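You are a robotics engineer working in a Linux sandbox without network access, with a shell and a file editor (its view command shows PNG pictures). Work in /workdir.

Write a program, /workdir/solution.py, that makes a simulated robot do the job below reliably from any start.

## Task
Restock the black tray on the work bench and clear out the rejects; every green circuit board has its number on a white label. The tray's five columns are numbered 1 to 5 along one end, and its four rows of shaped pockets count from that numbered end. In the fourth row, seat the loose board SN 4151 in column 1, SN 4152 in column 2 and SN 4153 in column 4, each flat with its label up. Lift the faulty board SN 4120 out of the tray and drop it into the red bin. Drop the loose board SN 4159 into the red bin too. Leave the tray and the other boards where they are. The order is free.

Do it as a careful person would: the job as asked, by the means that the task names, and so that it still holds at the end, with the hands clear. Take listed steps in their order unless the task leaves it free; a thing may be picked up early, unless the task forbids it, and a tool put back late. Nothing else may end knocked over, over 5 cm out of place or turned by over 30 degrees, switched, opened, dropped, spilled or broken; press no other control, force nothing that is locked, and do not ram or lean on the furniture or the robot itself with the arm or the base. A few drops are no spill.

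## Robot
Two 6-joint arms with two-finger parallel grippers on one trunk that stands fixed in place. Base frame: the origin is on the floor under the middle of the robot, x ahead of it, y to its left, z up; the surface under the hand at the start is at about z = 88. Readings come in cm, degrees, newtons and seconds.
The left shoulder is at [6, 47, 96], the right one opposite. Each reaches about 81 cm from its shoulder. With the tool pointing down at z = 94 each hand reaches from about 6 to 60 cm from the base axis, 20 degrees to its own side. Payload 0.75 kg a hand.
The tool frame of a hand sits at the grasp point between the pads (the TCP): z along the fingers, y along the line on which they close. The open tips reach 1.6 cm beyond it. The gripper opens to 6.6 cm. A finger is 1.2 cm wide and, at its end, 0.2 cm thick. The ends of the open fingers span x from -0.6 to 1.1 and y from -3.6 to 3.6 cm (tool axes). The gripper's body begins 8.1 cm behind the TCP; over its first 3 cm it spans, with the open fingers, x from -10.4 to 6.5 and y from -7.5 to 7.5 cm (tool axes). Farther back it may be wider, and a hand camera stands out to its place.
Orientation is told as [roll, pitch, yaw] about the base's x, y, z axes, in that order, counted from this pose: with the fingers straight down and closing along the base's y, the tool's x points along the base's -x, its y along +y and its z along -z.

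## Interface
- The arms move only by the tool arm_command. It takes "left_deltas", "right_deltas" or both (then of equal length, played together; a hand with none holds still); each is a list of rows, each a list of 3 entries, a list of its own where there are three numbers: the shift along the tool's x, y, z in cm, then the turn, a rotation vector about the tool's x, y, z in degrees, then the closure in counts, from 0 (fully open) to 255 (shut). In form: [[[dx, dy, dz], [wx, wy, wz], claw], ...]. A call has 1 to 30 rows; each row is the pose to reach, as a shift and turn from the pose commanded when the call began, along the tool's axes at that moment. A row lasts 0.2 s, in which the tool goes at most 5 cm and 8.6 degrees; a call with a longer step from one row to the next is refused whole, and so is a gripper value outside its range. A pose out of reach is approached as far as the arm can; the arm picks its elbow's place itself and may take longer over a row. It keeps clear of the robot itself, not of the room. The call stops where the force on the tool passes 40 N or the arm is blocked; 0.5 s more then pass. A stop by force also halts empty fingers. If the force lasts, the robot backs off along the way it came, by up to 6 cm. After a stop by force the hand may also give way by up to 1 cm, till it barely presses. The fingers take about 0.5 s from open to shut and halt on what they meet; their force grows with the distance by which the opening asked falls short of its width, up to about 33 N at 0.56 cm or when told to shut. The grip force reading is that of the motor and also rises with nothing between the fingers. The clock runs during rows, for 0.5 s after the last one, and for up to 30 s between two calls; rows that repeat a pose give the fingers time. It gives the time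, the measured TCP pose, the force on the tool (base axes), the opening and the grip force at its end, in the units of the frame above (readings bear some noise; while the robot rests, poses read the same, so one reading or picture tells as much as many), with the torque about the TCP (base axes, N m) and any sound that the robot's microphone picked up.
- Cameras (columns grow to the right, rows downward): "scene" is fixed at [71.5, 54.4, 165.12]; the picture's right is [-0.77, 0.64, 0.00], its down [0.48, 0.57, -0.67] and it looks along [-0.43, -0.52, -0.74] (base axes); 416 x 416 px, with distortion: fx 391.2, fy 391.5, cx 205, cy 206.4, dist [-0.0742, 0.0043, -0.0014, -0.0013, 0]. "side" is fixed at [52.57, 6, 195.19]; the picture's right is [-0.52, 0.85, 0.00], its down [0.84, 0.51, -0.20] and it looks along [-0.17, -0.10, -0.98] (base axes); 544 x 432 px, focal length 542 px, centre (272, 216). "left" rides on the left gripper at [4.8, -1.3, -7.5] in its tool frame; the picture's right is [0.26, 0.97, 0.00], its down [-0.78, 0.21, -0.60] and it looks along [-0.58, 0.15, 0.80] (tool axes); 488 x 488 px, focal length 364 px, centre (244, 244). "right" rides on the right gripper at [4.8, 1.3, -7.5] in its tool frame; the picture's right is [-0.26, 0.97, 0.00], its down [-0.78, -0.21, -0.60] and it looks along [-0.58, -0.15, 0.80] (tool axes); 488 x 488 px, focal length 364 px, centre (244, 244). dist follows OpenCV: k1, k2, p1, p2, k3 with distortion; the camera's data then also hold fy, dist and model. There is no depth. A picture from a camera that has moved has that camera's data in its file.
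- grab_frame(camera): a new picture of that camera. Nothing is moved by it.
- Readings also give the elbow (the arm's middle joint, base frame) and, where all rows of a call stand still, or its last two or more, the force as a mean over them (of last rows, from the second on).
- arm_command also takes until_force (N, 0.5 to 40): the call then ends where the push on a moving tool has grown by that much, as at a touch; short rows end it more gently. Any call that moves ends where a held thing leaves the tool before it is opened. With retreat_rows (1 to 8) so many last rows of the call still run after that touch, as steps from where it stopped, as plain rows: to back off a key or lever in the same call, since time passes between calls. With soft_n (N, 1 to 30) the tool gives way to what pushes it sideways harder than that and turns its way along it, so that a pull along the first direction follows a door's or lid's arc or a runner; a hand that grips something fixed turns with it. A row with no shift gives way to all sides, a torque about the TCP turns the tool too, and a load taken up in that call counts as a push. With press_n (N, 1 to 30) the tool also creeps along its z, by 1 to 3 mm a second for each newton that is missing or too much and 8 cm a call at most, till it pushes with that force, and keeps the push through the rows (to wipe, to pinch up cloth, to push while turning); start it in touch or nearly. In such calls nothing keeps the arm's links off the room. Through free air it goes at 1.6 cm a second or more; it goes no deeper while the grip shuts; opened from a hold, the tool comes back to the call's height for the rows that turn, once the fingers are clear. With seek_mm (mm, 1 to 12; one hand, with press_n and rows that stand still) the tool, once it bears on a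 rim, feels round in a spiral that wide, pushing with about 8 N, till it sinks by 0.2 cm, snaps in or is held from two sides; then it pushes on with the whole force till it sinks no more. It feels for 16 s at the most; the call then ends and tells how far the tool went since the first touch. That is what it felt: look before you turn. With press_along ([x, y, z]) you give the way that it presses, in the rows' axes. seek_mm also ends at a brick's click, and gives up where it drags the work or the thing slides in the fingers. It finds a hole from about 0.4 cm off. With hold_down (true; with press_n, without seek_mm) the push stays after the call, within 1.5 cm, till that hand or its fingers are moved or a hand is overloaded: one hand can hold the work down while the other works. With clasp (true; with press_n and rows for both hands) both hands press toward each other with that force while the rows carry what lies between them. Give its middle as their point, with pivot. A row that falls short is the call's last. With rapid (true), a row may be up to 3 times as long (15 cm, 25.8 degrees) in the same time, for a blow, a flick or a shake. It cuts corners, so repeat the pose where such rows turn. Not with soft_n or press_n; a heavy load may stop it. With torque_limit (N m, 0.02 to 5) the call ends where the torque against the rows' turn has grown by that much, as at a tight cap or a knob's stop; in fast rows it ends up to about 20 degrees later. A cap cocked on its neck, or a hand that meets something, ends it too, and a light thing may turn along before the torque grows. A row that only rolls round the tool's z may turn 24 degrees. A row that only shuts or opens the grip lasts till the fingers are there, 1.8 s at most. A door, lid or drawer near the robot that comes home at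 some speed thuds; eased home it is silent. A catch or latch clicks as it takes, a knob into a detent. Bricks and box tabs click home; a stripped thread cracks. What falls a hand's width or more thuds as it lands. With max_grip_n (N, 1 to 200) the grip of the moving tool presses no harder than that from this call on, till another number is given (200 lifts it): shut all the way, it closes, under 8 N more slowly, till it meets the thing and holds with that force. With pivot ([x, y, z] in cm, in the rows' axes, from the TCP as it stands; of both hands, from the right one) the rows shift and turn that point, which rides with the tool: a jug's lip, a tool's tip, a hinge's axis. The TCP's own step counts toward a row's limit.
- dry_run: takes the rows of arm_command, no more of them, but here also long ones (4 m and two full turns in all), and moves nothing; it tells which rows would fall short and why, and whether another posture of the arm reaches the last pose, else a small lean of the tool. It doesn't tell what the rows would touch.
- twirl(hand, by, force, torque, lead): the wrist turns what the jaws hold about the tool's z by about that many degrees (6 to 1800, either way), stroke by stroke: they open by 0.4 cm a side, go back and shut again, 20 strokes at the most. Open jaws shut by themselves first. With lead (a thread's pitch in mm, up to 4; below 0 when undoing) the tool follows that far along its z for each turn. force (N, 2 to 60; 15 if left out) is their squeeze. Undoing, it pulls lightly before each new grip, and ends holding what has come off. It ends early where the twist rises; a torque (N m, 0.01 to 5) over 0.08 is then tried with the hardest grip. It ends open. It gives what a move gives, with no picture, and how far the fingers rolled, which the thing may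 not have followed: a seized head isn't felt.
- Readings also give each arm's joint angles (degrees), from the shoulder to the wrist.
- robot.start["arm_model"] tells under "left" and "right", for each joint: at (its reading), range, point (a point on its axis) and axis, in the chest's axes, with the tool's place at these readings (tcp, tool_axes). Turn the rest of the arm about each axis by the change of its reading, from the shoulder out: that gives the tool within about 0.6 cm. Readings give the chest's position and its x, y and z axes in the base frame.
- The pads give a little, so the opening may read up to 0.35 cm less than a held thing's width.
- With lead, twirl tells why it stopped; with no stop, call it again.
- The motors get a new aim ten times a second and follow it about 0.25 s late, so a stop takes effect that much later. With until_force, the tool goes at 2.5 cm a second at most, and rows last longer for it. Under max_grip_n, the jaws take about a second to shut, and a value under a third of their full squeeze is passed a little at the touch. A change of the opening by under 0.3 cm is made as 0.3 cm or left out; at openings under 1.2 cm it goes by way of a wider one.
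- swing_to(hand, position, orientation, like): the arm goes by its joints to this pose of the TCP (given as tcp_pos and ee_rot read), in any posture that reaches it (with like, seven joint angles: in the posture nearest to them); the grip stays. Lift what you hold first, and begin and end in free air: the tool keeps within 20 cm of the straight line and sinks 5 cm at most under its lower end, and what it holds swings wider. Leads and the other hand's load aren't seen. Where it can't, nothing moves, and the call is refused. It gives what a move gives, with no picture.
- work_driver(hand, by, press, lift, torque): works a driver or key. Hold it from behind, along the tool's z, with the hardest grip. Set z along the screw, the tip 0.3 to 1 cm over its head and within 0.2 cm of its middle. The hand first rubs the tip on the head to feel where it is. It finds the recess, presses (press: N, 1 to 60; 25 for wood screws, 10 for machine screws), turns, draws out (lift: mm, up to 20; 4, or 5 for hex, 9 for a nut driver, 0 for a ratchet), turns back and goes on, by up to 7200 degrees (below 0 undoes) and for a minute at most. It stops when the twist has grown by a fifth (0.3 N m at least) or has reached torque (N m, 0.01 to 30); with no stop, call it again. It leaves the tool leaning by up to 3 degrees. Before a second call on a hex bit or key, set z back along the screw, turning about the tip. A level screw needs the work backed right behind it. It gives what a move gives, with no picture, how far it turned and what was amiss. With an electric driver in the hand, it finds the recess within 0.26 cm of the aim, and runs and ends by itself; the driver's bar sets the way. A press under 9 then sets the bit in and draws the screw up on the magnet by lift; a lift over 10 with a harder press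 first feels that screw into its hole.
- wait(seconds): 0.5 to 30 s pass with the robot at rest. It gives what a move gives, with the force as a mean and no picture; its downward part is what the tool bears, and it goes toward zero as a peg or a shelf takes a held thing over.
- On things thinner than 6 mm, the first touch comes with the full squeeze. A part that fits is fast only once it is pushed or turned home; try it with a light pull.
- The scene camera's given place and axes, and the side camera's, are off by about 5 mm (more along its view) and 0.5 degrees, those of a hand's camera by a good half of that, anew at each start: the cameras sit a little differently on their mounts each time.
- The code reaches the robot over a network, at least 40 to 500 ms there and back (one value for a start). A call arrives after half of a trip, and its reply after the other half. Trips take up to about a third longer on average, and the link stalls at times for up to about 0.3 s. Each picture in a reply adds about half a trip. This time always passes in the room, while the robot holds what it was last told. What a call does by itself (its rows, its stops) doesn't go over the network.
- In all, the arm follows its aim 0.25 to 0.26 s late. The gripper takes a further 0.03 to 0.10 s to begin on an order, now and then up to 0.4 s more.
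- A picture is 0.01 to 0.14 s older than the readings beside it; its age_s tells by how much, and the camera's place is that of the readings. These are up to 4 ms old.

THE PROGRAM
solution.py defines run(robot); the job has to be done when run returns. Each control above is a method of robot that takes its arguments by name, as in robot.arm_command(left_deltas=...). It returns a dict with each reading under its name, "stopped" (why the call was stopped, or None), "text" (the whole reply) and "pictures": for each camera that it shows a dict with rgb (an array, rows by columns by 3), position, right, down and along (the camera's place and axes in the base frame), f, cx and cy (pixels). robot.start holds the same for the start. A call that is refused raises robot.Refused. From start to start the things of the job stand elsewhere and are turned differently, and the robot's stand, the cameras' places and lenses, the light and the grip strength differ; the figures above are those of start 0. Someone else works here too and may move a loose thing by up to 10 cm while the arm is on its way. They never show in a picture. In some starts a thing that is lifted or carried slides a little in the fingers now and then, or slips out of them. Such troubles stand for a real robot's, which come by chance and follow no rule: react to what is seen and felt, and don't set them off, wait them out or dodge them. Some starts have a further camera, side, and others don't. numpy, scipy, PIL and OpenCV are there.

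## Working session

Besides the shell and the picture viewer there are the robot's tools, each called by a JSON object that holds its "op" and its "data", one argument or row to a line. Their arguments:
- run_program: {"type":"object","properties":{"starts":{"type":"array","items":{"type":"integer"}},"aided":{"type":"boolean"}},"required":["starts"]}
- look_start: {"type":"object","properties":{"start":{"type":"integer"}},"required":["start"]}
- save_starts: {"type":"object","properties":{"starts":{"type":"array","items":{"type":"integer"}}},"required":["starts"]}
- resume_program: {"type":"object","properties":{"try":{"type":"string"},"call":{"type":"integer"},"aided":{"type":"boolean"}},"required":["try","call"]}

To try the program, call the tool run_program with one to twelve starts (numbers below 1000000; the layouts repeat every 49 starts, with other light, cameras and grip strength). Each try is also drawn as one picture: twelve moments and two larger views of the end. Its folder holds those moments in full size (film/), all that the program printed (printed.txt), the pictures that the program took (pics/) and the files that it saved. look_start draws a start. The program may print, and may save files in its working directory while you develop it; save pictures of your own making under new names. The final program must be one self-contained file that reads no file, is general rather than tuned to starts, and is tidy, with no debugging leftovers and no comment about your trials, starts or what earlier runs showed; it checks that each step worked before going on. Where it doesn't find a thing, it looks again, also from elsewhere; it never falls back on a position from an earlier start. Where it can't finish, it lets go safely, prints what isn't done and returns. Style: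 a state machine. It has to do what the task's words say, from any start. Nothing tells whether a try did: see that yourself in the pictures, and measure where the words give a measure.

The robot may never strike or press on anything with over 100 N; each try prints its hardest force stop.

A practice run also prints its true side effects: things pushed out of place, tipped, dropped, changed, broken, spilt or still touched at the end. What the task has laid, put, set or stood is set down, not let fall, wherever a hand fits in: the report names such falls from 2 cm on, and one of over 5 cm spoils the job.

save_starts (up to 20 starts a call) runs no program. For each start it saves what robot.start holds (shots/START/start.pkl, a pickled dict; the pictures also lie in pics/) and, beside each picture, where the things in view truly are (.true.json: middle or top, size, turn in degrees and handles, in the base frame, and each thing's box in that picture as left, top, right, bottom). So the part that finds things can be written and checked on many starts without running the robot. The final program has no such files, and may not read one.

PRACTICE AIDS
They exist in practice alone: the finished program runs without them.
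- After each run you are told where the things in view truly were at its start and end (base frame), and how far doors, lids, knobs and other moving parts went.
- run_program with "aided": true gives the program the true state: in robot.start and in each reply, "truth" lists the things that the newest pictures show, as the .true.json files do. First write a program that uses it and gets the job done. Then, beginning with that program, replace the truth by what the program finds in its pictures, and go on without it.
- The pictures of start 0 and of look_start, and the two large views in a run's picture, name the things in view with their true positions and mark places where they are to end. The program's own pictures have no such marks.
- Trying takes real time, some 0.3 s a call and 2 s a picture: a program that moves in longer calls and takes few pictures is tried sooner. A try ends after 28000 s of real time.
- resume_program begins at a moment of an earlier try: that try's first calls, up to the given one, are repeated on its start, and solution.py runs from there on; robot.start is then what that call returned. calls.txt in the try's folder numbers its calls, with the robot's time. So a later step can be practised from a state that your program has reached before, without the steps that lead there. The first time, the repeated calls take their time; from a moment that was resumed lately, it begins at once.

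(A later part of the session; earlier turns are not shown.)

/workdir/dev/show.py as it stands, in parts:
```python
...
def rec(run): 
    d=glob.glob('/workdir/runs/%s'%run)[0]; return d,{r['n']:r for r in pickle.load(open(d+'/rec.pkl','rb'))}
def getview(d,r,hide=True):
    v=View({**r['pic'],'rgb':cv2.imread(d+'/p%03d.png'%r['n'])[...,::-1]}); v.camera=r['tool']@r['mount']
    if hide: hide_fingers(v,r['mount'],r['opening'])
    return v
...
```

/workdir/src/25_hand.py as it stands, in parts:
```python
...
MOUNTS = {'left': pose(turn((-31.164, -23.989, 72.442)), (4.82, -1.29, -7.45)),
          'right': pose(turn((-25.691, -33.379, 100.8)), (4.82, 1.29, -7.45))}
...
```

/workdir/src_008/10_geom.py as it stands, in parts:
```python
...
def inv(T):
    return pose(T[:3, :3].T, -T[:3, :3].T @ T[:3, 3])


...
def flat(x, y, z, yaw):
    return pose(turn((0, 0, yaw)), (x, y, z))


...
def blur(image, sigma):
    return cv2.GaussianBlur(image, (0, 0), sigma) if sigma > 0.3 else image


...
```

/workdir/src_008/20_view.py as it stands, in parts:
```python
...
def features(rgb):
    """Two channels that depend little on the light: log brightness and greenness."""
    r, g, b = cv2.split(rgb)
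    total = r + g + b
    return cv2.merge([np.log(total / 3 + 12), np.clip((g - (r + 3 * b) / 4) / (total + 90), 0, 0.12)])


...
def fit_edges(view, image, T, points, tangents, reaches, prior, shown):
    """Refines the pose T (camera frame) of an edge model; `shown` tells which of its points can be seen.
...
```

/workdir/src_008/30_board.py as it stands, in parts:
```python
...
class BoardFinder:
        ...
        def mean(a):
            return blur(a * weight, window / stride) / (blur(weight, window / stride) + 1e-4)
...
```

```bash
cd /workdir && cat src/60_scene.py && cat dev/debug.py && cat build.py && cat dev/sb.py dev/show.py dev/ed.py dev/core.py
```

```text
# ---------------------------------------------------------------- what is known about the bench

class Fix(namedtuple('Fix', 'arm joints seen covariance', defaults=[None])):
    """A pose as a hand's camera saw it. In the base frame it follows the arm's latest calibration."""

    @property
    def camera(self):
        return self.arm.tool_at(self.joints) @ self.arm.mount

    @property
    def pose(self):
        return self.camera @ self.seen


class Board:
    def __init__(self):
        self.fix, self.evidence = None, np.zeros((4, 10))
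        self.visits, self.missing = 0, False

    @property
    def pose(self):
        return self.fix.pose

    @property
    def place(self):
        return self.pose[:3, 3]

    @property
    def number(self):
        return number_from(self.evidence)

    def note(self, arm, view, T):
        self.fix, self.missing = Fix(arm, arm.joints, T), False
        self.evidence += read_label(view, T)


class Scene:
    """Takes the pictures and keeps track of the tray, the bin and the boards."""

    def __init__(self, robot, arms):
        self.robot, self.arms, self.finder = robot, arms, BoardFinder()
        self.bench, self.boards = BENCH, []
        self.bin, self.bin_sure = None, False
        self.tray_fix = None
        self.tray_seen = False                              # in the latest picture
        self.tray_fixes = []                                # what the calibration rests on
        self.open_views = {arm: [] for arm in arms}         # kept until the camera's place on the hand is known

    @property
    def tray(self):
        return self.tray_fix.pose

    def look(self, arm):
        """A new picture of this hand's camera. It updates the held board and the tray."""
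        view = View(self.robot.grab_frame(camera=arm.name)['pictures'][arm.name])
        if arm in self.open_views and arm.opening > FULL_OPENING - 0.08:
            self.open_views[arm] = self.open_views[arm][-9:] + [view]
            mount = fit_mount(self.open_views[arm], arm.mount)
            if mount is not None:
                arm.mount = mount
                del self.open_views[arm]
                self.calibrate()
        view.camera = arm.tool @ arm.mount
        hide_fingers(view, arm.mount, arm.opening)
        if arm.load is not None:
            self.follow_load(arm, view)
        self.tray_seen = self.tray_fix is not None and self.follow_tray(arm, view)
        return view

    def follow_load(self, arm, view):
        """Measures the held board, also where it has swung in the fingers, and marks what it hides."""
        sighting = self.finder.refine(view, inv(arm.mount) @ arm.load)
        for swing in (0, 20, -20, 40, -40):
            if sighting is None or sighting.match < (0.8 if swing == 0 else 0):
                R = turn((0, swing, 0))
                sighting = self.finder.measure(view, inv(arm.mount) @ pose(R, TIP - R @ TIP) @ arm.load) or sighting
        if sighting is None or box_distance(apply(inv(arm.mount @ sighting.pose), TIP), *CONNECTOR) > 0.6:
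            raise Setback('the board is not in the fingers as it should be')
        arm.load = arm.mount @ sighting.pose
        outline = np.vstack([np.c_[BOARD_OUTLINE, np.full(6, z)] for z in (0, -BOARD_THICKNESS)])
        hidden = np.zeros_like(view.clear)
        for points in [outline[[0, 1, 4, 5, 6, 7, 10, 11]], outline[[1, 2, 3, 4, 7, 8, 9, 10]]] + [box_corners(*part) for part in TALL_PARTS]:
            fill_hull(hidden, view.pixels(apply(sighting.pose, points)), 1)
        view.clear[cv2.dilate(hidden, np.ones((9, 9), np.uint8)) > 0] = 0

    def follow_tray(self, arm, view):
        """Refines the tray's pose from the pocket rims in view; tells whether that worked."""
        T = inv(view.camera) @ self.tray
        eye = inv(T)[:3, 3]
        shift, angle = gap(self.tray_fix.camera, view.camera) if self.tray_fix.arm is arm else (100, 100)
        doubt = min(0.01 + 0.008 * shift + 0.003 * angle, 0.6)
        covariance = self.tray_fix.covariance + spread(eye * (1, 1, 0), doubt, 1.5 * doubt)
        for reaches, extra in (((4, 3), 0), ((9, 5, 3), 0.2), ((18, 10, 5, 3), 0.6)):
            if extra or doubt < 0.06:
                fitted, looked, found, posterior = fit_pockets(view, T, POCKETS, reaches, covariance + spread(eye * (1, 1, 0), extra, extra))
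                if looked.sum() < 12:
                    break
                if found.sum() > max(0.65 * looked.sum(), 10 + 100 * extra):
                    self.tray_fix = Fix(arm, arm.joints, fitted, posterior)
                    return True
        return False

    def search(self, view):
        return self.finder.search(view, self.bench + np.array([BOARD_THICKNESS, INSERT_HEIGHT - 0.5, INSERT_HEIGHT + TRAY_RIM]))

    def search_tray(self, arm, view, sightings):
        """Finds the tray afresh."""
        T = find_tray(view, sightings, self.tray_fix and inv(view.camera) @ self.tray)
        if T is not None:
            self.tray_fix = Fix(arm, arm.joints, T, spread(inv(T)[:3, 3] * (1, 1, 0), 0.3, 0.5))
            self.tray_seen = self.follow_tray(arm, view)

    def spot_bin(self, views):
        """Updates the bin; tells whether these pictures show it beyond doubt."""
        self.bin, self.bin_sure = find_bin(views, self.bench) or (self.bin, False)
        return self.bin_sure

    def scan(self, arm, view):
        """Takes in all that a picture shows."""
        sightings = self.search(view)
        if not self.tray_seen:
            self.search_tray(arm, view, sightings)
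        if not self.bin_sure:
            self.spot_bin([view])
        for sighting in sightings:
            if np.linalg.norm(sighting.pose[:3, 3]) < 48:
                T = view.camera @ sighting.pose
                board = next((b for b in self.boards if np.all(np.less(gap(b.pose, T), (3, 25)))), None)
                if board is None:
                    board = Board()
                    self.boards.append(board)
                board.note(arm, view, sighting.pose)

    def watch(self, arm, view, board):
        """Measures a board where it is expected; tells whether it is there."""
        expected = inv(view.camera) @ board.pose
        sightings = [self.finder.refine(view, expected)]
        if sightings[0] is None or sightings[0].match < 0.8:
            sightings.append(self.finder.measure(view, expected))
        best = max(filter(None, sightings), key=lambda s: s.match, default=None)
        if best is None or best.match < 0.65 or gap(best.pose, expected)[0] > 3:
            return False
        board.note(arm, view, best.pose)
        return True

    def calibrate(self):
        """Finds the joints' offsets that make all sightings of the tray agree on one pose, on a level bench."""
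        def residuals(x):
            self.arms[0].offsets, self.arms[1].offsets, self.bench = x[:6], x[6:12], BENCH + x[12]
            tray = anchor @ twist(x[13:])
            errors = [x[:12] / 2.5, [x[12] / 0.4, (tray[2, 3] - self.bench - INSERT_HEIGHT) / 0.15], tray[2, :2] / 0.006]
            for fix in self.tray_fixes:
                T, point = fix.pose, inv(fix.seen)[:3, 3] * (1, 1, 0)
                errors += [(apply(T, point) - apply(tray, point)) / 0.15, turn_vector(inv(tray) @ T) / 0.25]
            return np.concatenate(errors)
        if self.tray_fixes:
            anchor = self.tray_fixes[-1].pose
            start = np.r_[self.arms[0].offsets, self.arms[1].offsets, self.bench - BENCH, np.zeros(6)]
            return residuals(least_squares(residuals, start, loss='soft_l1', f_scale=2, x_scale='jac', max_nfev=20, ftol=1e-4).x)

    # -- where things are

    def pocket_of(self, board):
        """The pocket in which this board seems to lie, or None."""
        return next((p for p in POCKETS if np.all(np.less(gap(self.tray @ seat(*p), board.pose), (1.5, 15)))), None)

    def seated(self, board, pocket):
        """Whether the board lies flat on the supports of this pocket."""
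        corners = apply(inv(self.tray @ seat(*pocket)) @ board.pose, BOARD_CORNERS)
        return np.abs(corners[:, :2] - BOARD_OUTLINE).max() < 0.8 and np.abs(corners[:, 2]).max() < 0.45

    def in_bin(self, board):
        if self.bin is None:
            return False
        return np.all(np.abs(apply(inv(self.bin), board.place)) < (*BIN_INNER, BIN_HEIGHT - 0.5))

    def wall_room(self, points):
        """The least distance of these points from the walls of the tray and of the bin."""
        room = wall_distance(apply(inv(self.tray), points), TRAY_OUTER, TRAY_INNER, TRAY_RIM)
        if self.bin is None:
            return room
        return min(room, wall_distance(apply(inv(self.bin), points), BIN_OUTER, BIN_INNER, BIN_HEIGHT))

# ================= development only =================
import pickle, time, sys, traceback
np.set_printoptions(precision=2, suppress=True, linewidth=220)
_LOG = open('log.txt', 'w'); _REC = []; _ST = {'truth': None, 'state': '', 't': 0, 'n': 0, 'calls': 0}
def log(*a):
    print('%4d %6.1f' % (_ST['calls'], _ST['t']), *a, file=_LOG, flush=True)
class _Spy:
    def __init__(s, r): s.r = r; s.start = r.start; s.Refused = r.Refused
    def __getattr__(s, name):
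        def call(**kw):
            rep = getattr(s.r, name)(**kw)
            _ST['calls'] += 1
            _ST['t'] = rep.get('time_s', _ST['t'])
            if name == 'grab_frame':
                _ST['truth'] = rep.get('truth'); _ST['pic'] = rep['pictures'][kw['camera']]
            if rep.get('stopped'): log('STOPPED', rep['stopped'])
            _ST['rep'] = rep
            return rep
        return call
def _rel(I):
    w = min(WAYS, key=lambda w: gap(pose(downward(0, w.yaw)), I)[1]); return '%d%s' % (w.yaw, turn_vector(downward(0, w.yaw).T @ I[:3, :3]).round(1))
def _fmt(T): return '%s rpy%s' % (T[:3, 3], Rotation.from_matrix(T[:3, :3]).as_euler('xyz', degrees=True).round(1))
_look = Scene.look
def _look2(self, arm):
    err = None; view = None; before = self.tray if self.tray_fix else None; load0 = arm.load
    try:
        view = _look(self, arm)
    except Setback as e:
        err = e
    _ST['n'] += 1
    cv2.imwrite('p%03d.png' % _ST['n'], _ST['pic']['rgb'][..., ::-1])
    _REC.append(dict(n=_ST['n'], state=_ST['state'], arm=arm.name, joints=arm.joints, offsets=arm.offsets, tool=arm.tool, mount=arm.mount, opening=arm.opening, load=arm.load, load0=load0,
                     tray0=before, tray=self.tray if self.tray_fix else None, tray_seen=self.tray_seen, bin=self.bin, bench=self.bench, boards=[(b.pose, b.number) for b in self.boards],
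                     pic={k: v for k, v in _ST['pic'].items() if k != 'rgb'}, truth=_ST['truth'], calls=_ST['calls']))
    s = '  p%d %s tcp%s op%.2f' % (_ST['n'], arm.name[0], arm.tool[:3, 3], arm.opening)
    if self.tray_seen and before is not None:
        pt = apply(inv(before), arm.tool[:3, 3]) * (1, 1, 0); d = inv(before) @ self.tray
        L = spread(-pt, 1, 0) ; M = np.c_[np.eye(3), -np.cross(np.eye(3), pt)]
        s += ' tray d%s %.2f sd%s' % (apply(d, pt) - pt, gap(before, self.tray)[1], np.sqrt(np.diag(M @ self.tray_fix.covariance @ M.T)))
    if arm.load is not None and not err:
        I = inv(arm.load); s += ' tip@board%s r%s' % (apply(I, TIP) - GRIP_POINT, _rel(I))
    log(s, err or '')
    if err: raise err
    return view
Scene.look = _look2
_watch = Scene.watch
def _watch2(self, arm, view, board):
    b = board.pose; ok = _watch(self, arm, view, board); I = inv(board.pose) @ arm.tool
    log('    watch', ok, board.number, _fmt(board.pose), 'd%.2f' % gap(b, board.pose)[0], 'tip', apply(I, TIP) - GRIP_POINT, _rel(I))
    return ok
Scene.watch = _watch2
_scan = Scene.scan
def _scan2(self, arm, view):
    _scan(self, arm, view)
    log('    scan', [(tuple(b.pose[:3, 3].round(1).tolist()), round(yaw_of(b.pose)), b.number) for b in self.boards if not self.pocket_of(b)], [self.pocket_of(b) for b in self.boards if self.pocket_of(b)])
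Scene.scan = _scan2
_spot = Scene.spot_bin
def _spot2(self, view):
    r = _spot(self, view)
    if self.bin is not None: log('    bin', r, self.bin_sure, self.bin[:2, 3], round(yaw_of(self.bin)))
    return r
Scene.spot_bin = _spot2
_cal = Scene.calibrate
def _cal2(self):
    r = _cal(self)
    if r is not None and len(self.tray_fixes) in (5, 10): log('    cal', self.arms[0].offsets, self.arms[1].offsets, '%.2f' % self.bench, 'rms %.2f' % np.sqrt(np.mean(r[16:] ** 2)), _fmt(self.tray), [a.mount[:3, 3] - MOUNTS[a.name][:3, 3] for a in self.arms])
Scene.calibrate = _cal2
_le = Job.load_errors
def _le2(self, target):
    e = _le(self, target)
    log('    errors h%.2f' % (inv(self.seat_of(self.order)) @ target)[2, 3], 'mean', e[[0, 1, 2]].mean(0), 'max', np.abs(e).max(0), 'zmin %.2f' % e[:, 2].min())
    return e
Job.load_errors = _le2
_plan = plan_grip
def plan_grip(scene, arms, board, target, *a):
    g = _plan(scene, arms, board, target, *a)
    log('    grip', g and (g.arm.name, g.way.yaw, round(g.cost, 1), round(g.opening, 2), apply(g.tool, TIP) - GRIP_POINT, _rel(g.tool), room(scene, g.arm, board @ g.tool, g.opening)))
    return g
_ap = Job.approach
def approach(self):
    r = _ap(self); g = self.grip
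    log('    regrip', round(g.cost, 1), round(g.opening, 2), apply(g.tool, TIP) - GRIP_POINT, _rel(g.tool), room(self.scene, g.arm, self.board.pose @ g.tool, g.opening), 'in pocket', (inv(self.scene.tray @ seat(4, 5)) @ self.board.pose)[:3, 3])
    return r
Job.approach = approach
_fm = fit_mount
def fit_mount(views, mount):
    m = _fm(views, mount); log('    mount', len(views), m if m is None else (m[:3, 3] - mount[:3, 3], turn_vector(inv(mount) @ m))); return m
_ga = View.green_area
def _ga2(self, *a):
    r = _ga(self, *a); log('    green %.1f' % r); return r
View.green_area = _ga2
_bia = bin_is_at
def bin_is_at(view, T):
    e = BinEvidence([view], T[2, 3], T[:2, 3]); r = _bia(view, T); log('    bin_is_at', r, e.red_area, e.mismatch((*T[:2, 3], yaw_of(T)))); return r
_play = Arm.play
def _play2(self, path):
    q0, s0 = self.joints, self.slack
    _play(self, path)
    if VERBOSE: log('      play n%d' % len(path), path[-1] - q0, 'err', self.joints - path[-1], 's0', s0, 'xyz', self.tool[:3, 3] - self.tool_at(path[-1])[:3, 3])
Arm.play = _play2
VERBOSE = True
def _wrap_state(name):
    f = getattr(Job, name)
    def g(self):
        _ST['state'] = name; log(name.upper(), self.order.number if self.order else '')
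        try:
            return f(self)
        except Setback as e:
            log('SETBACK', name, e); raise
    g.__name__ = name
    setattr(Job, name, g)
for _n in 'make_room check_cameras locate_tray calibrate seek search inspect peer line_up prepare approach take lift carry_to_pocket insert release carry_to_bin drop recover put_back review finish turn_over lay_aside'.split():
    if hasattr(Job, _n): _wrap_state(_n)
def run(robot):
    t = time.time()
    try:
        Job(_Spy(robot)).run()
    except Exception:
        log(traceback.format_exc()); print(traceback.format_exc()[-600:])
    finally:
        pickle.dump(_REC, open('rec.pkl', 'wb'))
        print('pics', _ST['n'], 'calls', _ST['calls'], 'sim %.0f' % _ST['t'], 'real %.0f' % (time.time() - t))
import glob,sys,textwrap
parts=[open(f).read().strip('\n') for f in sorted(glob.glob('/workdir/src/*.py'))]
face=open('/workdir/dev/face.txt').read().replace('\n','')
data="# ---------------------------------------------------------------- data\n\n# The top face of a board, as a JPEG picture on FACE_GRID.\nBOARD_FACE = (\n"+'\n'.join("    '%s'"%l for l in textwrap.wrap(face,116))+")\n"
s='\n\n\n'.join(parts)+'\n\n\n'+data
if 'dev' in sys.argv: s+=open('/workdir/dev/debug.py').read()
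open('/workdir/solution.py','w').write(s)
compile(s,'solution.py','exec'); print(len(s.splitlines()),'lines')
# python3 dev/sb.py run [before] [after] : log lines round each setback
import sys,glob
b=int(sys.argv[2]) if len(sys.argv)>2 else 8; a=int(sys.argv[3]) if len(sys.argv)>3 else 2
for d in sorted(glob.glob('/workdir/runs/%s*'%sys.argv[1])):
    L=[l.rstrip() for l in open(d+'/log.txt') if '  play' not in l]; last=-1; n=0
    for i,l in enumerate(L):
        if 'SETBACK' in l and n<int(sys.argv[4] if len(sys.argv)>4 else 4):
            n+=1; print('==',d.split('/')[-1])
            for j in range(max(last+1,i-b),min(len(L),i+a+1)): print(L[j][:5]+L[j][12:190]); last=j
import sys
sys.path.insert(0,'/workdir/dev')
from core import *
def rec(run): 
    d=glob.glob('/workdir/runs/%s'%run)[0]; return d,{r['n']:r for r in pickle.load(open(d+'/rec.pkl','rb'))}
def getview(d,r,hide=True):
    v=View({**r['pic'],'rgb':cv2.imread(d+'/p%03d.png'%r['n'])[...,::-1]}); v.camera=r['tool']@r['mount']
    if hide: hide_fingers(v,r['mount'],r['opening'])
    return v
def pic(d,r,ov=True):
    v=getview(d,r)
    if not ov: return v.rgb[...,::-1].astype(np.uint8).copy()
    C=inv(v.camera)
    im=overlay(v,tray=None if r['tray'] is None else C@r['tray'])
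    if r['load'] is not None: draw(im,v,inv(r['mount'])@r['load'],BOARD_OUTLINE)
    if r['bin'] is not None:
        x,y=BIN_OUTER; P=[(-x,-y,6),(-x,y,6),(x,y,6),(x,-y,6)]
        if apply(C@r['bin'],P)[:,2].min()>1: draw(im,v,C@r['bin'],P,(255,255,0))
    return im
if __name__=='__main__':
    d,R=rec(sys.argv[1]); ns=[int(a) for a in sys.argv[2:] if a.isdigit()]
    cv2.imwrite('/workdir/v/a.png',mont([pic(d,R[n],'raw' not in sys.argv) for n in ns],3 if len(ns)!=4 else 2,labels=['%d %s'%(n,R[n]['state']) for n in ns]))
def sub(f,a,b,n=1):
    f='/workdir/'+f; s=open(f).read(); assert s.count(a)>=1,(f,a); assert n==0 or s.count(a)==n,(f,a,s.count(a)); open(f,'w').write(s.replace(a,b))
def between(f,a,b,new):
    f='/workdir/'+f; s=open(f).read(); i=s.index(a); j=s.index(b,i) if b else len(s); open(f,'w').write(s[:i]+new+s[j:])
import sys,os,glob,pickle,time,json
sys.path.insert(0,'/workdir')
import base64,math,cv2,numpy as np
from scipy.spatial.transform import Rotation
from collections import namedtuple
from mont import mont
np.set_printoptions(precision=2,suppress=True,linewidth=200)
BOARD_FACE=open('/workdir/dev/face.txt').read()
for f in sorted(glob.glob('/workdir/src/[1-4]*.py')): exec(compile(open(f).read(),f,'exec'))
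def load(run,pat='*'):
    return [pickle.load(open(f,'rb')) for f in sorted(glob.glob('/workdir/runs/%s*/s[0-9][0-9][0-9]_%s.pkl'%(run,pat)))]
def bgr(s): return cv2.cvtColor(s['pic']['rgb'],cv2.COLOR_RGB2BGR)
def draw(im,v,T,P,col=(0,0,255),closed=True,s=1):
    P=np.asarray(P,float)
    if P.shape[1]==2: P=np.c_[P,np.zeros(len(P))]
    q=(v.pixels(apply(T,P))+.5)*s-.5
    cv2.polylines(im,[np.round(np.clip(q,-1e4,1e4)*16).astype(np.int32)],closed,col,1,cv2.LINE_AA,4)
MOUNT={'left':pose(turn([-31.164,-23.989,72.442]),[4.82,-1.29,-7.45]),'right':pose(turn([-25.691,-33.379,100.8]),[4.82,1.29,-7.45])}
def hview(s,h=None):
    h=h or s['cam']; v=View(s['pic'] if 'pic' in s else s['pictures'][h]); hide_fingers(v,MOUNT[h],s[h+'_opening']); return v
def overlay(v,boards=(),tray=None):
    im=v.rgb[...,::-1].astype(np.uint8).copy()
    cv2.drawContours(im,cv2.findContours(v.clear,cv2.RETR_LIST,cv2.CHAIN_APPROX_SIMPLE)[0],-1,(255,128,0),1)
    for s in boards:
        draw(im,v,s.pose,BOARD_OUTLINE); cv2.putText(im,'%.2f'%s.match,tuple(int(a) for a in v.pixels(s.pose[:3,3])-(25,0)),0,.45,(255,0,255),2)
    if tray is not None:
        P=apply(tray,pocket_edges(POCKETS)[0])
        for p in v.pixels(P[P[:,2]>2]):
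            if v.inside(p): im[int(round(p[1])),int(round(p[0]))]=(0,255,255)
        for a,b in (TRAY_OUTER,TRAY_INNER):
            for u0,u1 in (((-a,-b),(-a,b)),((-a,b),(a,b)),((a,b),(a,-b)),((a,-b),(-a,-b))):
                L=np.c_[np.linspace(u0,u1,40),np.full(40,TRAY_RIM)]; L=L[apply(tray,L)[:,2]>3]
                if len(L)>1: draw(im,v,tray,L,(0,255,0),False)
    return im
```

```bash
cd /workdir && grep -h "mount" runs/010_start20/log.txt | cut -c1-160 | head -40; echo; for d in runs/009_* runs/010_*; do echo $d $(grep -h "    mount" $d/log.txt | grep -v None | awk '{$1="";$2="";print}' | tr -d '()' | sed 's/array//g' | cut -c1-80 | tr '\n' '|'); done; cat dev/t20.py
```

```text
   4   12.7     mount 1 (array([-0.11,  0.13,  0.35]), array([-0.03,  0.03, -0.3 ]))
   6   14.6     mount 1 None
   8   18.8     mount 2 None
  10   22.7     mount 3 None
  12   26.5     mount 4 None
  15   35.6     mount 5 None
  18   43.4     mount 6 None
  36   91.9     mount 7 None
  38   96.9     mount 8 None
  40  101.9     mount 9 None
  42  105.6     mount 10 None
  45  115.0     mount 10 None
  47  121.0     mount 10 None
 137  303.1     mount 10 None
 142  319.4     mount 10 None
 144  322.3     mount 10 None
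 186  401.4     mount 10 None
 188  405.6     mount 10 None
 190  408.7     mount 10 None
 225  460.5     mount 10 None
 229  468.3     mount 10 None
 361  807.0     mount 10 (array([ 0.54,  0.37, -0.08]), array([ 0.2 , -0.06,  0.47]))

runs/009_start1 mount 2 [-0.02, -0.09, -0.46], [-0.14, 0.01, 0.16]| mount 9 [ 0.21, -0.33, -0.62], [-0.01, 0.01, -0.5 ]|
runs/009_start10 mount 1 [ 0.04, 0.13, -0.26], [-0.07, 0. , -0.26]| mount 3 [ 0.23, -0.35, -0.11], [ 0.09, -0.07, 0.1 ]|
runs/009_start11 mount 1 [-0.15, -0.51, -0.1 ], [-0.07, -0.01, -0.22]| mount 2 [ 0.05, 0.09, -0.09], [-0.03, -0.01, 0.21]|
runs/009_start12 mount 1 [-0.21, 0.16, 0.12], [-0.14, 0.01, -0.16]| mount 1 [ 0.48, 0.02, -0.36], [ 0.08, -0.05, 0.14]|
runs/009_start14 mount 1 [ 0.06, 0.05, -0.07], [-0.13, -0.02, 0.14]| mount 1 [-0.02, -0.04, 0.07], [-0.07, 0.03, 0.48]|
runs/009_start3 mount 1 [ 0.1 , -0.09, -0.01], [ 0.06, 0.02, -0.46]| mount 1 [-0.01, 0.1 , -0.36], [-0.02, -0.04, 0.38]|
runs/009_start31 mount 1 [ 0.17, 0.08, -0.1 ], [-0.02, 0.02, -0.16]| mount 2 [ 0.32, 0.09, -0.35], [ 0.1 , -0.06, 0.29]|
runs/009_start32 mount 1 [ 0.01, -0.03, 0.11], [-0.07, -0.04, -0.27]| mount 1 [ 0.35, -0.18, -0.29], [ 0.05, -0.09, 0.18]|
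runs/009_start38 mount 1 [ 0.14, -0.05, 0.17], [ 0.07, 0.01, -0.36]| mount 1 [ 0.2 , 0.18, -0.39], [ 0.02, -0.01, 0.38]|
runs/009_start7 mount 1 [-0.03, 0.19, 0.18], [-0.04, 0.03, -0.14]| mount 1 [ 0.02, -0.06, 0.05], [-0.03, 0.03, 0.25]|
runs/010_start13 mount 1 [ 0.22, -0.03, 0.01], [ 0.03, 0.03, -0.28]| mount 1 [ 0.08, -0.05, -0.26], [-0.04, 0.02, 0.22]|
runs/010_start16 mount 1 [ 0.1 , 0.28, -0.1 ], [-0.05, 0.06, -0.31]| mount 2 [ 0.26, 0.36, -0.36], [0.06, 0.04, 0.09]|
runs/010_start17 mount 1 [0.04, 0.38, 0.4 ], [ 0.02, 0.04, -0.12]| mount 1 [-0.24, -0.32, 0.27], [-0.16, -0.05, -0.03]|
runs/010_start18 mount 1 [ 0.03, 0.14, -0.24], [-0.08, -0. , -0.14]| mount 1 [ 0.15, 0.18, -0.07], [-0.04, 0. , 0.17]|
runs/010_start19 mount 1 [-0.17, 0.02, 0.44], [-0.09, -0. , -0.4 ]| mount 1 [ 0.05, 0.27, -0.08], [-0.02, -0.02, 0.43]|
runs/010_start20 mount 1 [-0.11, 0.13, 0.35], [-0.03, 0.03, -0.3 ]| mount 10 [ 0.54, 0.37, -0.08], [ 0.2 , -0.06, 0.47]|
runs/010_start21 mount 1 [-0.07, 0.13, 0.17], [-0.08, 0.03, -0.32]| mount 1 [ 0.07, -0.05, 0.21], [ 0.04, -0.03, 0.29]|
runs/010_start22 mount 1 [-0.17, -0.2 , 0.25], [-0.04, -0.02, -0.62]| mount 1 [-0.35, 0.08, 0.32], [-0.2 , 0.08, -0.03]|
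runs/010_start4 mount 1 [-0.02, 0.18, 0.23], [-0.03, 0.02, -0.32]| mount 1 [0.06, 0.29, 0.29], [-0.05, -0.02, 0.1 ]|
runs/010_start5 mount 1 [ 0.18, -0.07, 0.1 ], [ 0.07, 0.04, -0.16]| mount 1 [ 0.1 , -0.15, -0.28], [-0.06, 0.04, -0.09]|
runs/010_start8 mount 1 [-0.13, -0.32, 0.1 ], [-0.03, -0.01, -0.53]| mount 1 [ 0.21, 0.02, -0.2 ], [-0.02, 0.03, 0.15]|
runs/010_start9 mount 1 [ 0.01, -0.24, -0.36], [-0.02, 0. , -0.69]| mount 1 [-0.26, -0.16, 0.49], [-0.15, 0.02, 0.26]|
from show import *
import inspect
src=open('/workdir/src/25_hand.py').read()
src=src.replace("    return inv(T) if found.reshape(6, 12).mean(axis=1).min() > 0.6 else None","    return inv(T),found.reshape(6, 12).mean(axis=1),backlit,np.array(points),found")
exec(src)
ims=[]
for run,ns in (('007_start6',[13]),('007_start6',[14]),('007_start6',[8,9,10,11,12,13,14]),('007_start10',[9]),('007_start10',[1]),('007_start5',[7])):
    d,R=rec(run); a=R[ns[0]]['arm']
    V=[getview(d,R[n],False) for n in ns]
    M,f,b,P,fd=fit_mount(V,MOUNTS[a]); print(run,ns,a,f,(M-MOUNTS[a])[:3,3])
    im=cv2.cvtColor(np.clip((b-3)*100,0,255).astype(np.uint8),cv2.COLOR_GRAY2BGR)
    for p,o in zip(V[0].pixels(apply(inv(M),P)),fd): cv2.circle(im,tuple(int(round(x)) for x in p),1,(0,255,0) if o else (0,0,255),-1)
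    ims.append(im)
cv2.imwrite('v/a.png',mont(ims,3))
```

```bash
cd /workdir && grep -v "  play" runs/010_start20/log.txt | head -40 | cut -c1-170
```

```text
   0    0.0 MAKE_ROOM 
   2   11.2 CHECK_CAMERAS 
   4   12.7     mount 1 (array([-0.11,  0.13,  0.35]), array([-0.03,  0.03, -0.3 ]))
   4   12.7   p1 l tcp[ 32.02  42.15 110.73] op6.59 
   6   14.6     mount 1 None
   6   14.6   p2 r tcp[ 31.93 -42.1  110.84] op6.59 
   8   18.8     mount 2 None
   8   18.8   p3 r tcp[ 30.15 -44.02 110.9 ] op6.59 
  10   22.7     mount 3 None
  10   22.7   p4 r tcp[ 25.   -48.01 111.07] op6.59 
  12   26.5     mount 4 None
  12   26.5   p5 r tcp[ 33.98 -35.96 110.81] op6.59 
  15   35.6     mount 5 None
  15   35.6   p6 r tcp[ 35.83 -52.03 111.01] op6.59 
  18   43.4     mount 6 None
  18   43.4   p7 r tcp[ 23.93 -35.99 110.98] op6.59 
  18   43.4 LOCATE_TRAY 
  20   49.7   p8 l tcp[ 31.95   9.68 114.46] op6.59 
  20   49.7 CALIBRATE 
  22   55.3   p9 l tcp[ 32.38   5.65 105.84] op6.59 tray d[-0.44  0.37 -0.03] 1.87 sd[0.02 0.01 0.04] 
  25   61.7   p10 l tcp[ 31.9    4.79 103.64] op6.59 tray d[ 0.14 -0.35 -0.04] 1.84 sd[0.02 0.01 0.04] 
  27   66.0   p11 l tcp[ 30.68   5.34 101.44] op6.59 tray d[-0.    0.01 -0.03] 0.31 sd[0.02 0.02 0.04] 
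  29   69.1   p12 l tcp[ 35.72   5.89 108.56] op6.59 tray d[-0.03 -0.18  0.05] 0.24 sd[0.02 0.01 0.03] 
  32   78.6   p13 l tcp[ 27.75   5.8  112.34] op6.59 tray d[ 0.11  0.12 -0.09] 0.48 sd[0.02 0.02 0.06] 
  32   78.6     cal [-0.   -0.11  0.43  0.64 -0.12 -5.6 ] [ 0.  0. -0.  0. -0. -0.] 87.95 rms 0.35 [49.88 -6.16 92.31] rpy[ 0.1 -0.2  0.3] [array([-0.11,  0.13,  0.35]), 
  36   91.9     mount 7 None
  36   91.9   p14 r tcp[ 31.74 -12.16 105.64] op6.59 tray d[ 0.58  0.52 -0.18] 3.06 sd[0.02 0.01 0.05] 
  38   96.9     mount 8 None
  38   96.9   p15 r tcp[ 31.15 -12.26 103.73] op6.59 tray d[-0.48 -0.35  0.07] 0.31 sd[0.02 0.01 0.03] 
  40  101.9     mount 9 None
  40  101.9   p16 r tcp[ 30.11 -12.41 102.4 ] op6.59 tray d[-0.13  0.1   0.06] 0.12 sd[0.06 0.02 0.07] 
  42  105.6     mount 10 None
  42  105.6   p17 r tcp[ 35.12 -12.62 108.35] op6.59 tray d[-0.32  0.   -0.1 ] 0.07 sd[0.01 0.01 0.03] 
  45  115.0     mount 10 None
  45  115.0   p18 r tcp[ 27.12 -12.5  112.35] op6.59 tray d[ 0.89  0.44 -0.02] 0.32 sd[0.02 0.02 0.06] 
  45  115.0     cal [ 0.11 -0.1   0.4   0.71 -0.09 -5.54] [ 0.18  1.16 -1.68 -0.33  2.89 -1.63] 87.95 rms 0.78 [50.04 -5.98 92.34] rpy[ 0.1 -0.1  0.4] [array([-0.11,  0.1
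  47  121.0     mount 10 None
  47  121.0   p19 r tcp[ 40.76 -38.44 112.25] op6.59 
  47  121.0     scan [((41.4, -45.5, 87.9), 162, None), ((40.1, -32.6, 88.1), 11, None)] []
  50  129.0   p20 l tcp[ 36.28  26.11 113.01] op6.59 
```

```bash
cd /workdir && cat > dev/t27.py <<'E'
from show import *
def fit_all(views, mount):
    weights = [np.exp(4 * (blur(view.features[..., 0], 12) - 5)) for view in views]
    backlit = sum(w * view.features[..., 0] for w, view in zip(weights, views)) / sum(weights)
    points, tangents = [], []
    for side in (-1, 1):
        back, front = np.array([(-0.15, side * 3.32, 1.66), (0.9, side * 3.32, 1.66)])
        flank = (0.78, side * 0.84, -3) if side * mount[1, 3] > 0 else (0.89, side * 0.22, -3)
        for a, b in ((back + (-0.89, side * 0.22, -3), back), (back, front), (front, front + flank)):
            points += [a + u * (b - a) for u in np.linspace(0.12, 0.88, 12)]
            tangents += [side * (a - b) / np.linalg.norm(a - b)] * 12
    prior = inv(mount), np.diag([1 / 0.3 ** 2] * 3 + [1 / 0.004 ** 2] * 3)
    out=[]
    for x,y in [(0,0)]+[(x,y) for x in (-.45,0,.45) for y in (-.45,0,.45) if x or y]:
        T, _, found, _ = fit_edges(views[0], backlit, flat(x,y,0,0)@inv(mount), np.array(points), np.array(tangents), (16, 10, 6, 4, 3), prior, lambda T: np.ones(len(points), bool))
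        out.append((found.reshape(6,12).mean(1).min(),found.mean(),(inv(T)-mount)[:3,3]))
    return out
for run,ns in (('010_start20',[2]),('010_start20',[2,3]),('010_start20',[2,3,4,5]),('009_start1',[3]),('009_start1',[3,4,5]),('009_start10',[2]),('009_start10',[2,3])):
    d,R=rec(run); a=R[ns[0]]['arm']
    V=[getview(d,R[n],False) for n in ns]
    print(run,ns,a,[R[n]['arm'] for n in ns])
    o=fit_all(V,MOUNTS[a])
    for m,f,s in sorted(o,key=lambda e:-e[1])[:3]: print('   %.2f %.2f'%(m,f),s)
E
python3 dev/t27.py; python3 dev/show.py 010_start20 2 3 4 5 6 7 raw
```

```text
010_start20 [2] right ['right']
   0.58 0.88 [ 0.56  0.37 -0.07]
   0.00 0.74 [ 0.61  0.34 -0.32]
   0.00 0.44 [-0.28 -0.25 -0.17]
010_start20 [2, 3] right ['right', 'right']
   0.92 0.97 [ 0.55  0.37 -0.07]
   0.00 0.61 [0.39 0.1  0.52]
   0.00 0.43 [0.29 0.1  0.08]
010_start20 [2, 3, 4, 5] right ['right', 'right', 'right', 'right']
   0.83 0.97 [ 0.54  0.37 -0.07]
   0.00 0.64 [0.46 0.24 0.19]
   0.00 0.46 [0.29 0.11 0.07]
009_start1 [3] left ['left']
   1.00 1.00 [ 0.21 -0.33 -0.62]
   1.00 1.00 [ 0.21 -0.33 -0.62]
   1.00 1.00 [ 0.21 -0.33 -0.62]
009_start1 [3, 4, 5] left ['left', 'left', 'left']
   1.00 1.00 [ 0.21 -0.33 -0.62]
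   1.00 1.00 [ 0.21 -0.33 -0.62]
   1.00 1.00 [ 0.21 -0.33 -0.62]
009_start10 [2] right ['right']
   0.08 0.60 [ 0.23 -0.36 -0.09]
   0.08 0.58 [ 0.23 -0.36 -0.09]
   0.00 0.53 [0.26 0.27 0.36]
009_start10 [2, 3] right ['right', 'right']
   0.08 0.85 [ 0.25 -0.36 -0.1 ]
   0.08 0.85 [ 0.25 -0.36 -0.1 ]
   0.00 0.42 [-0.14 -0.18  0.53]
```

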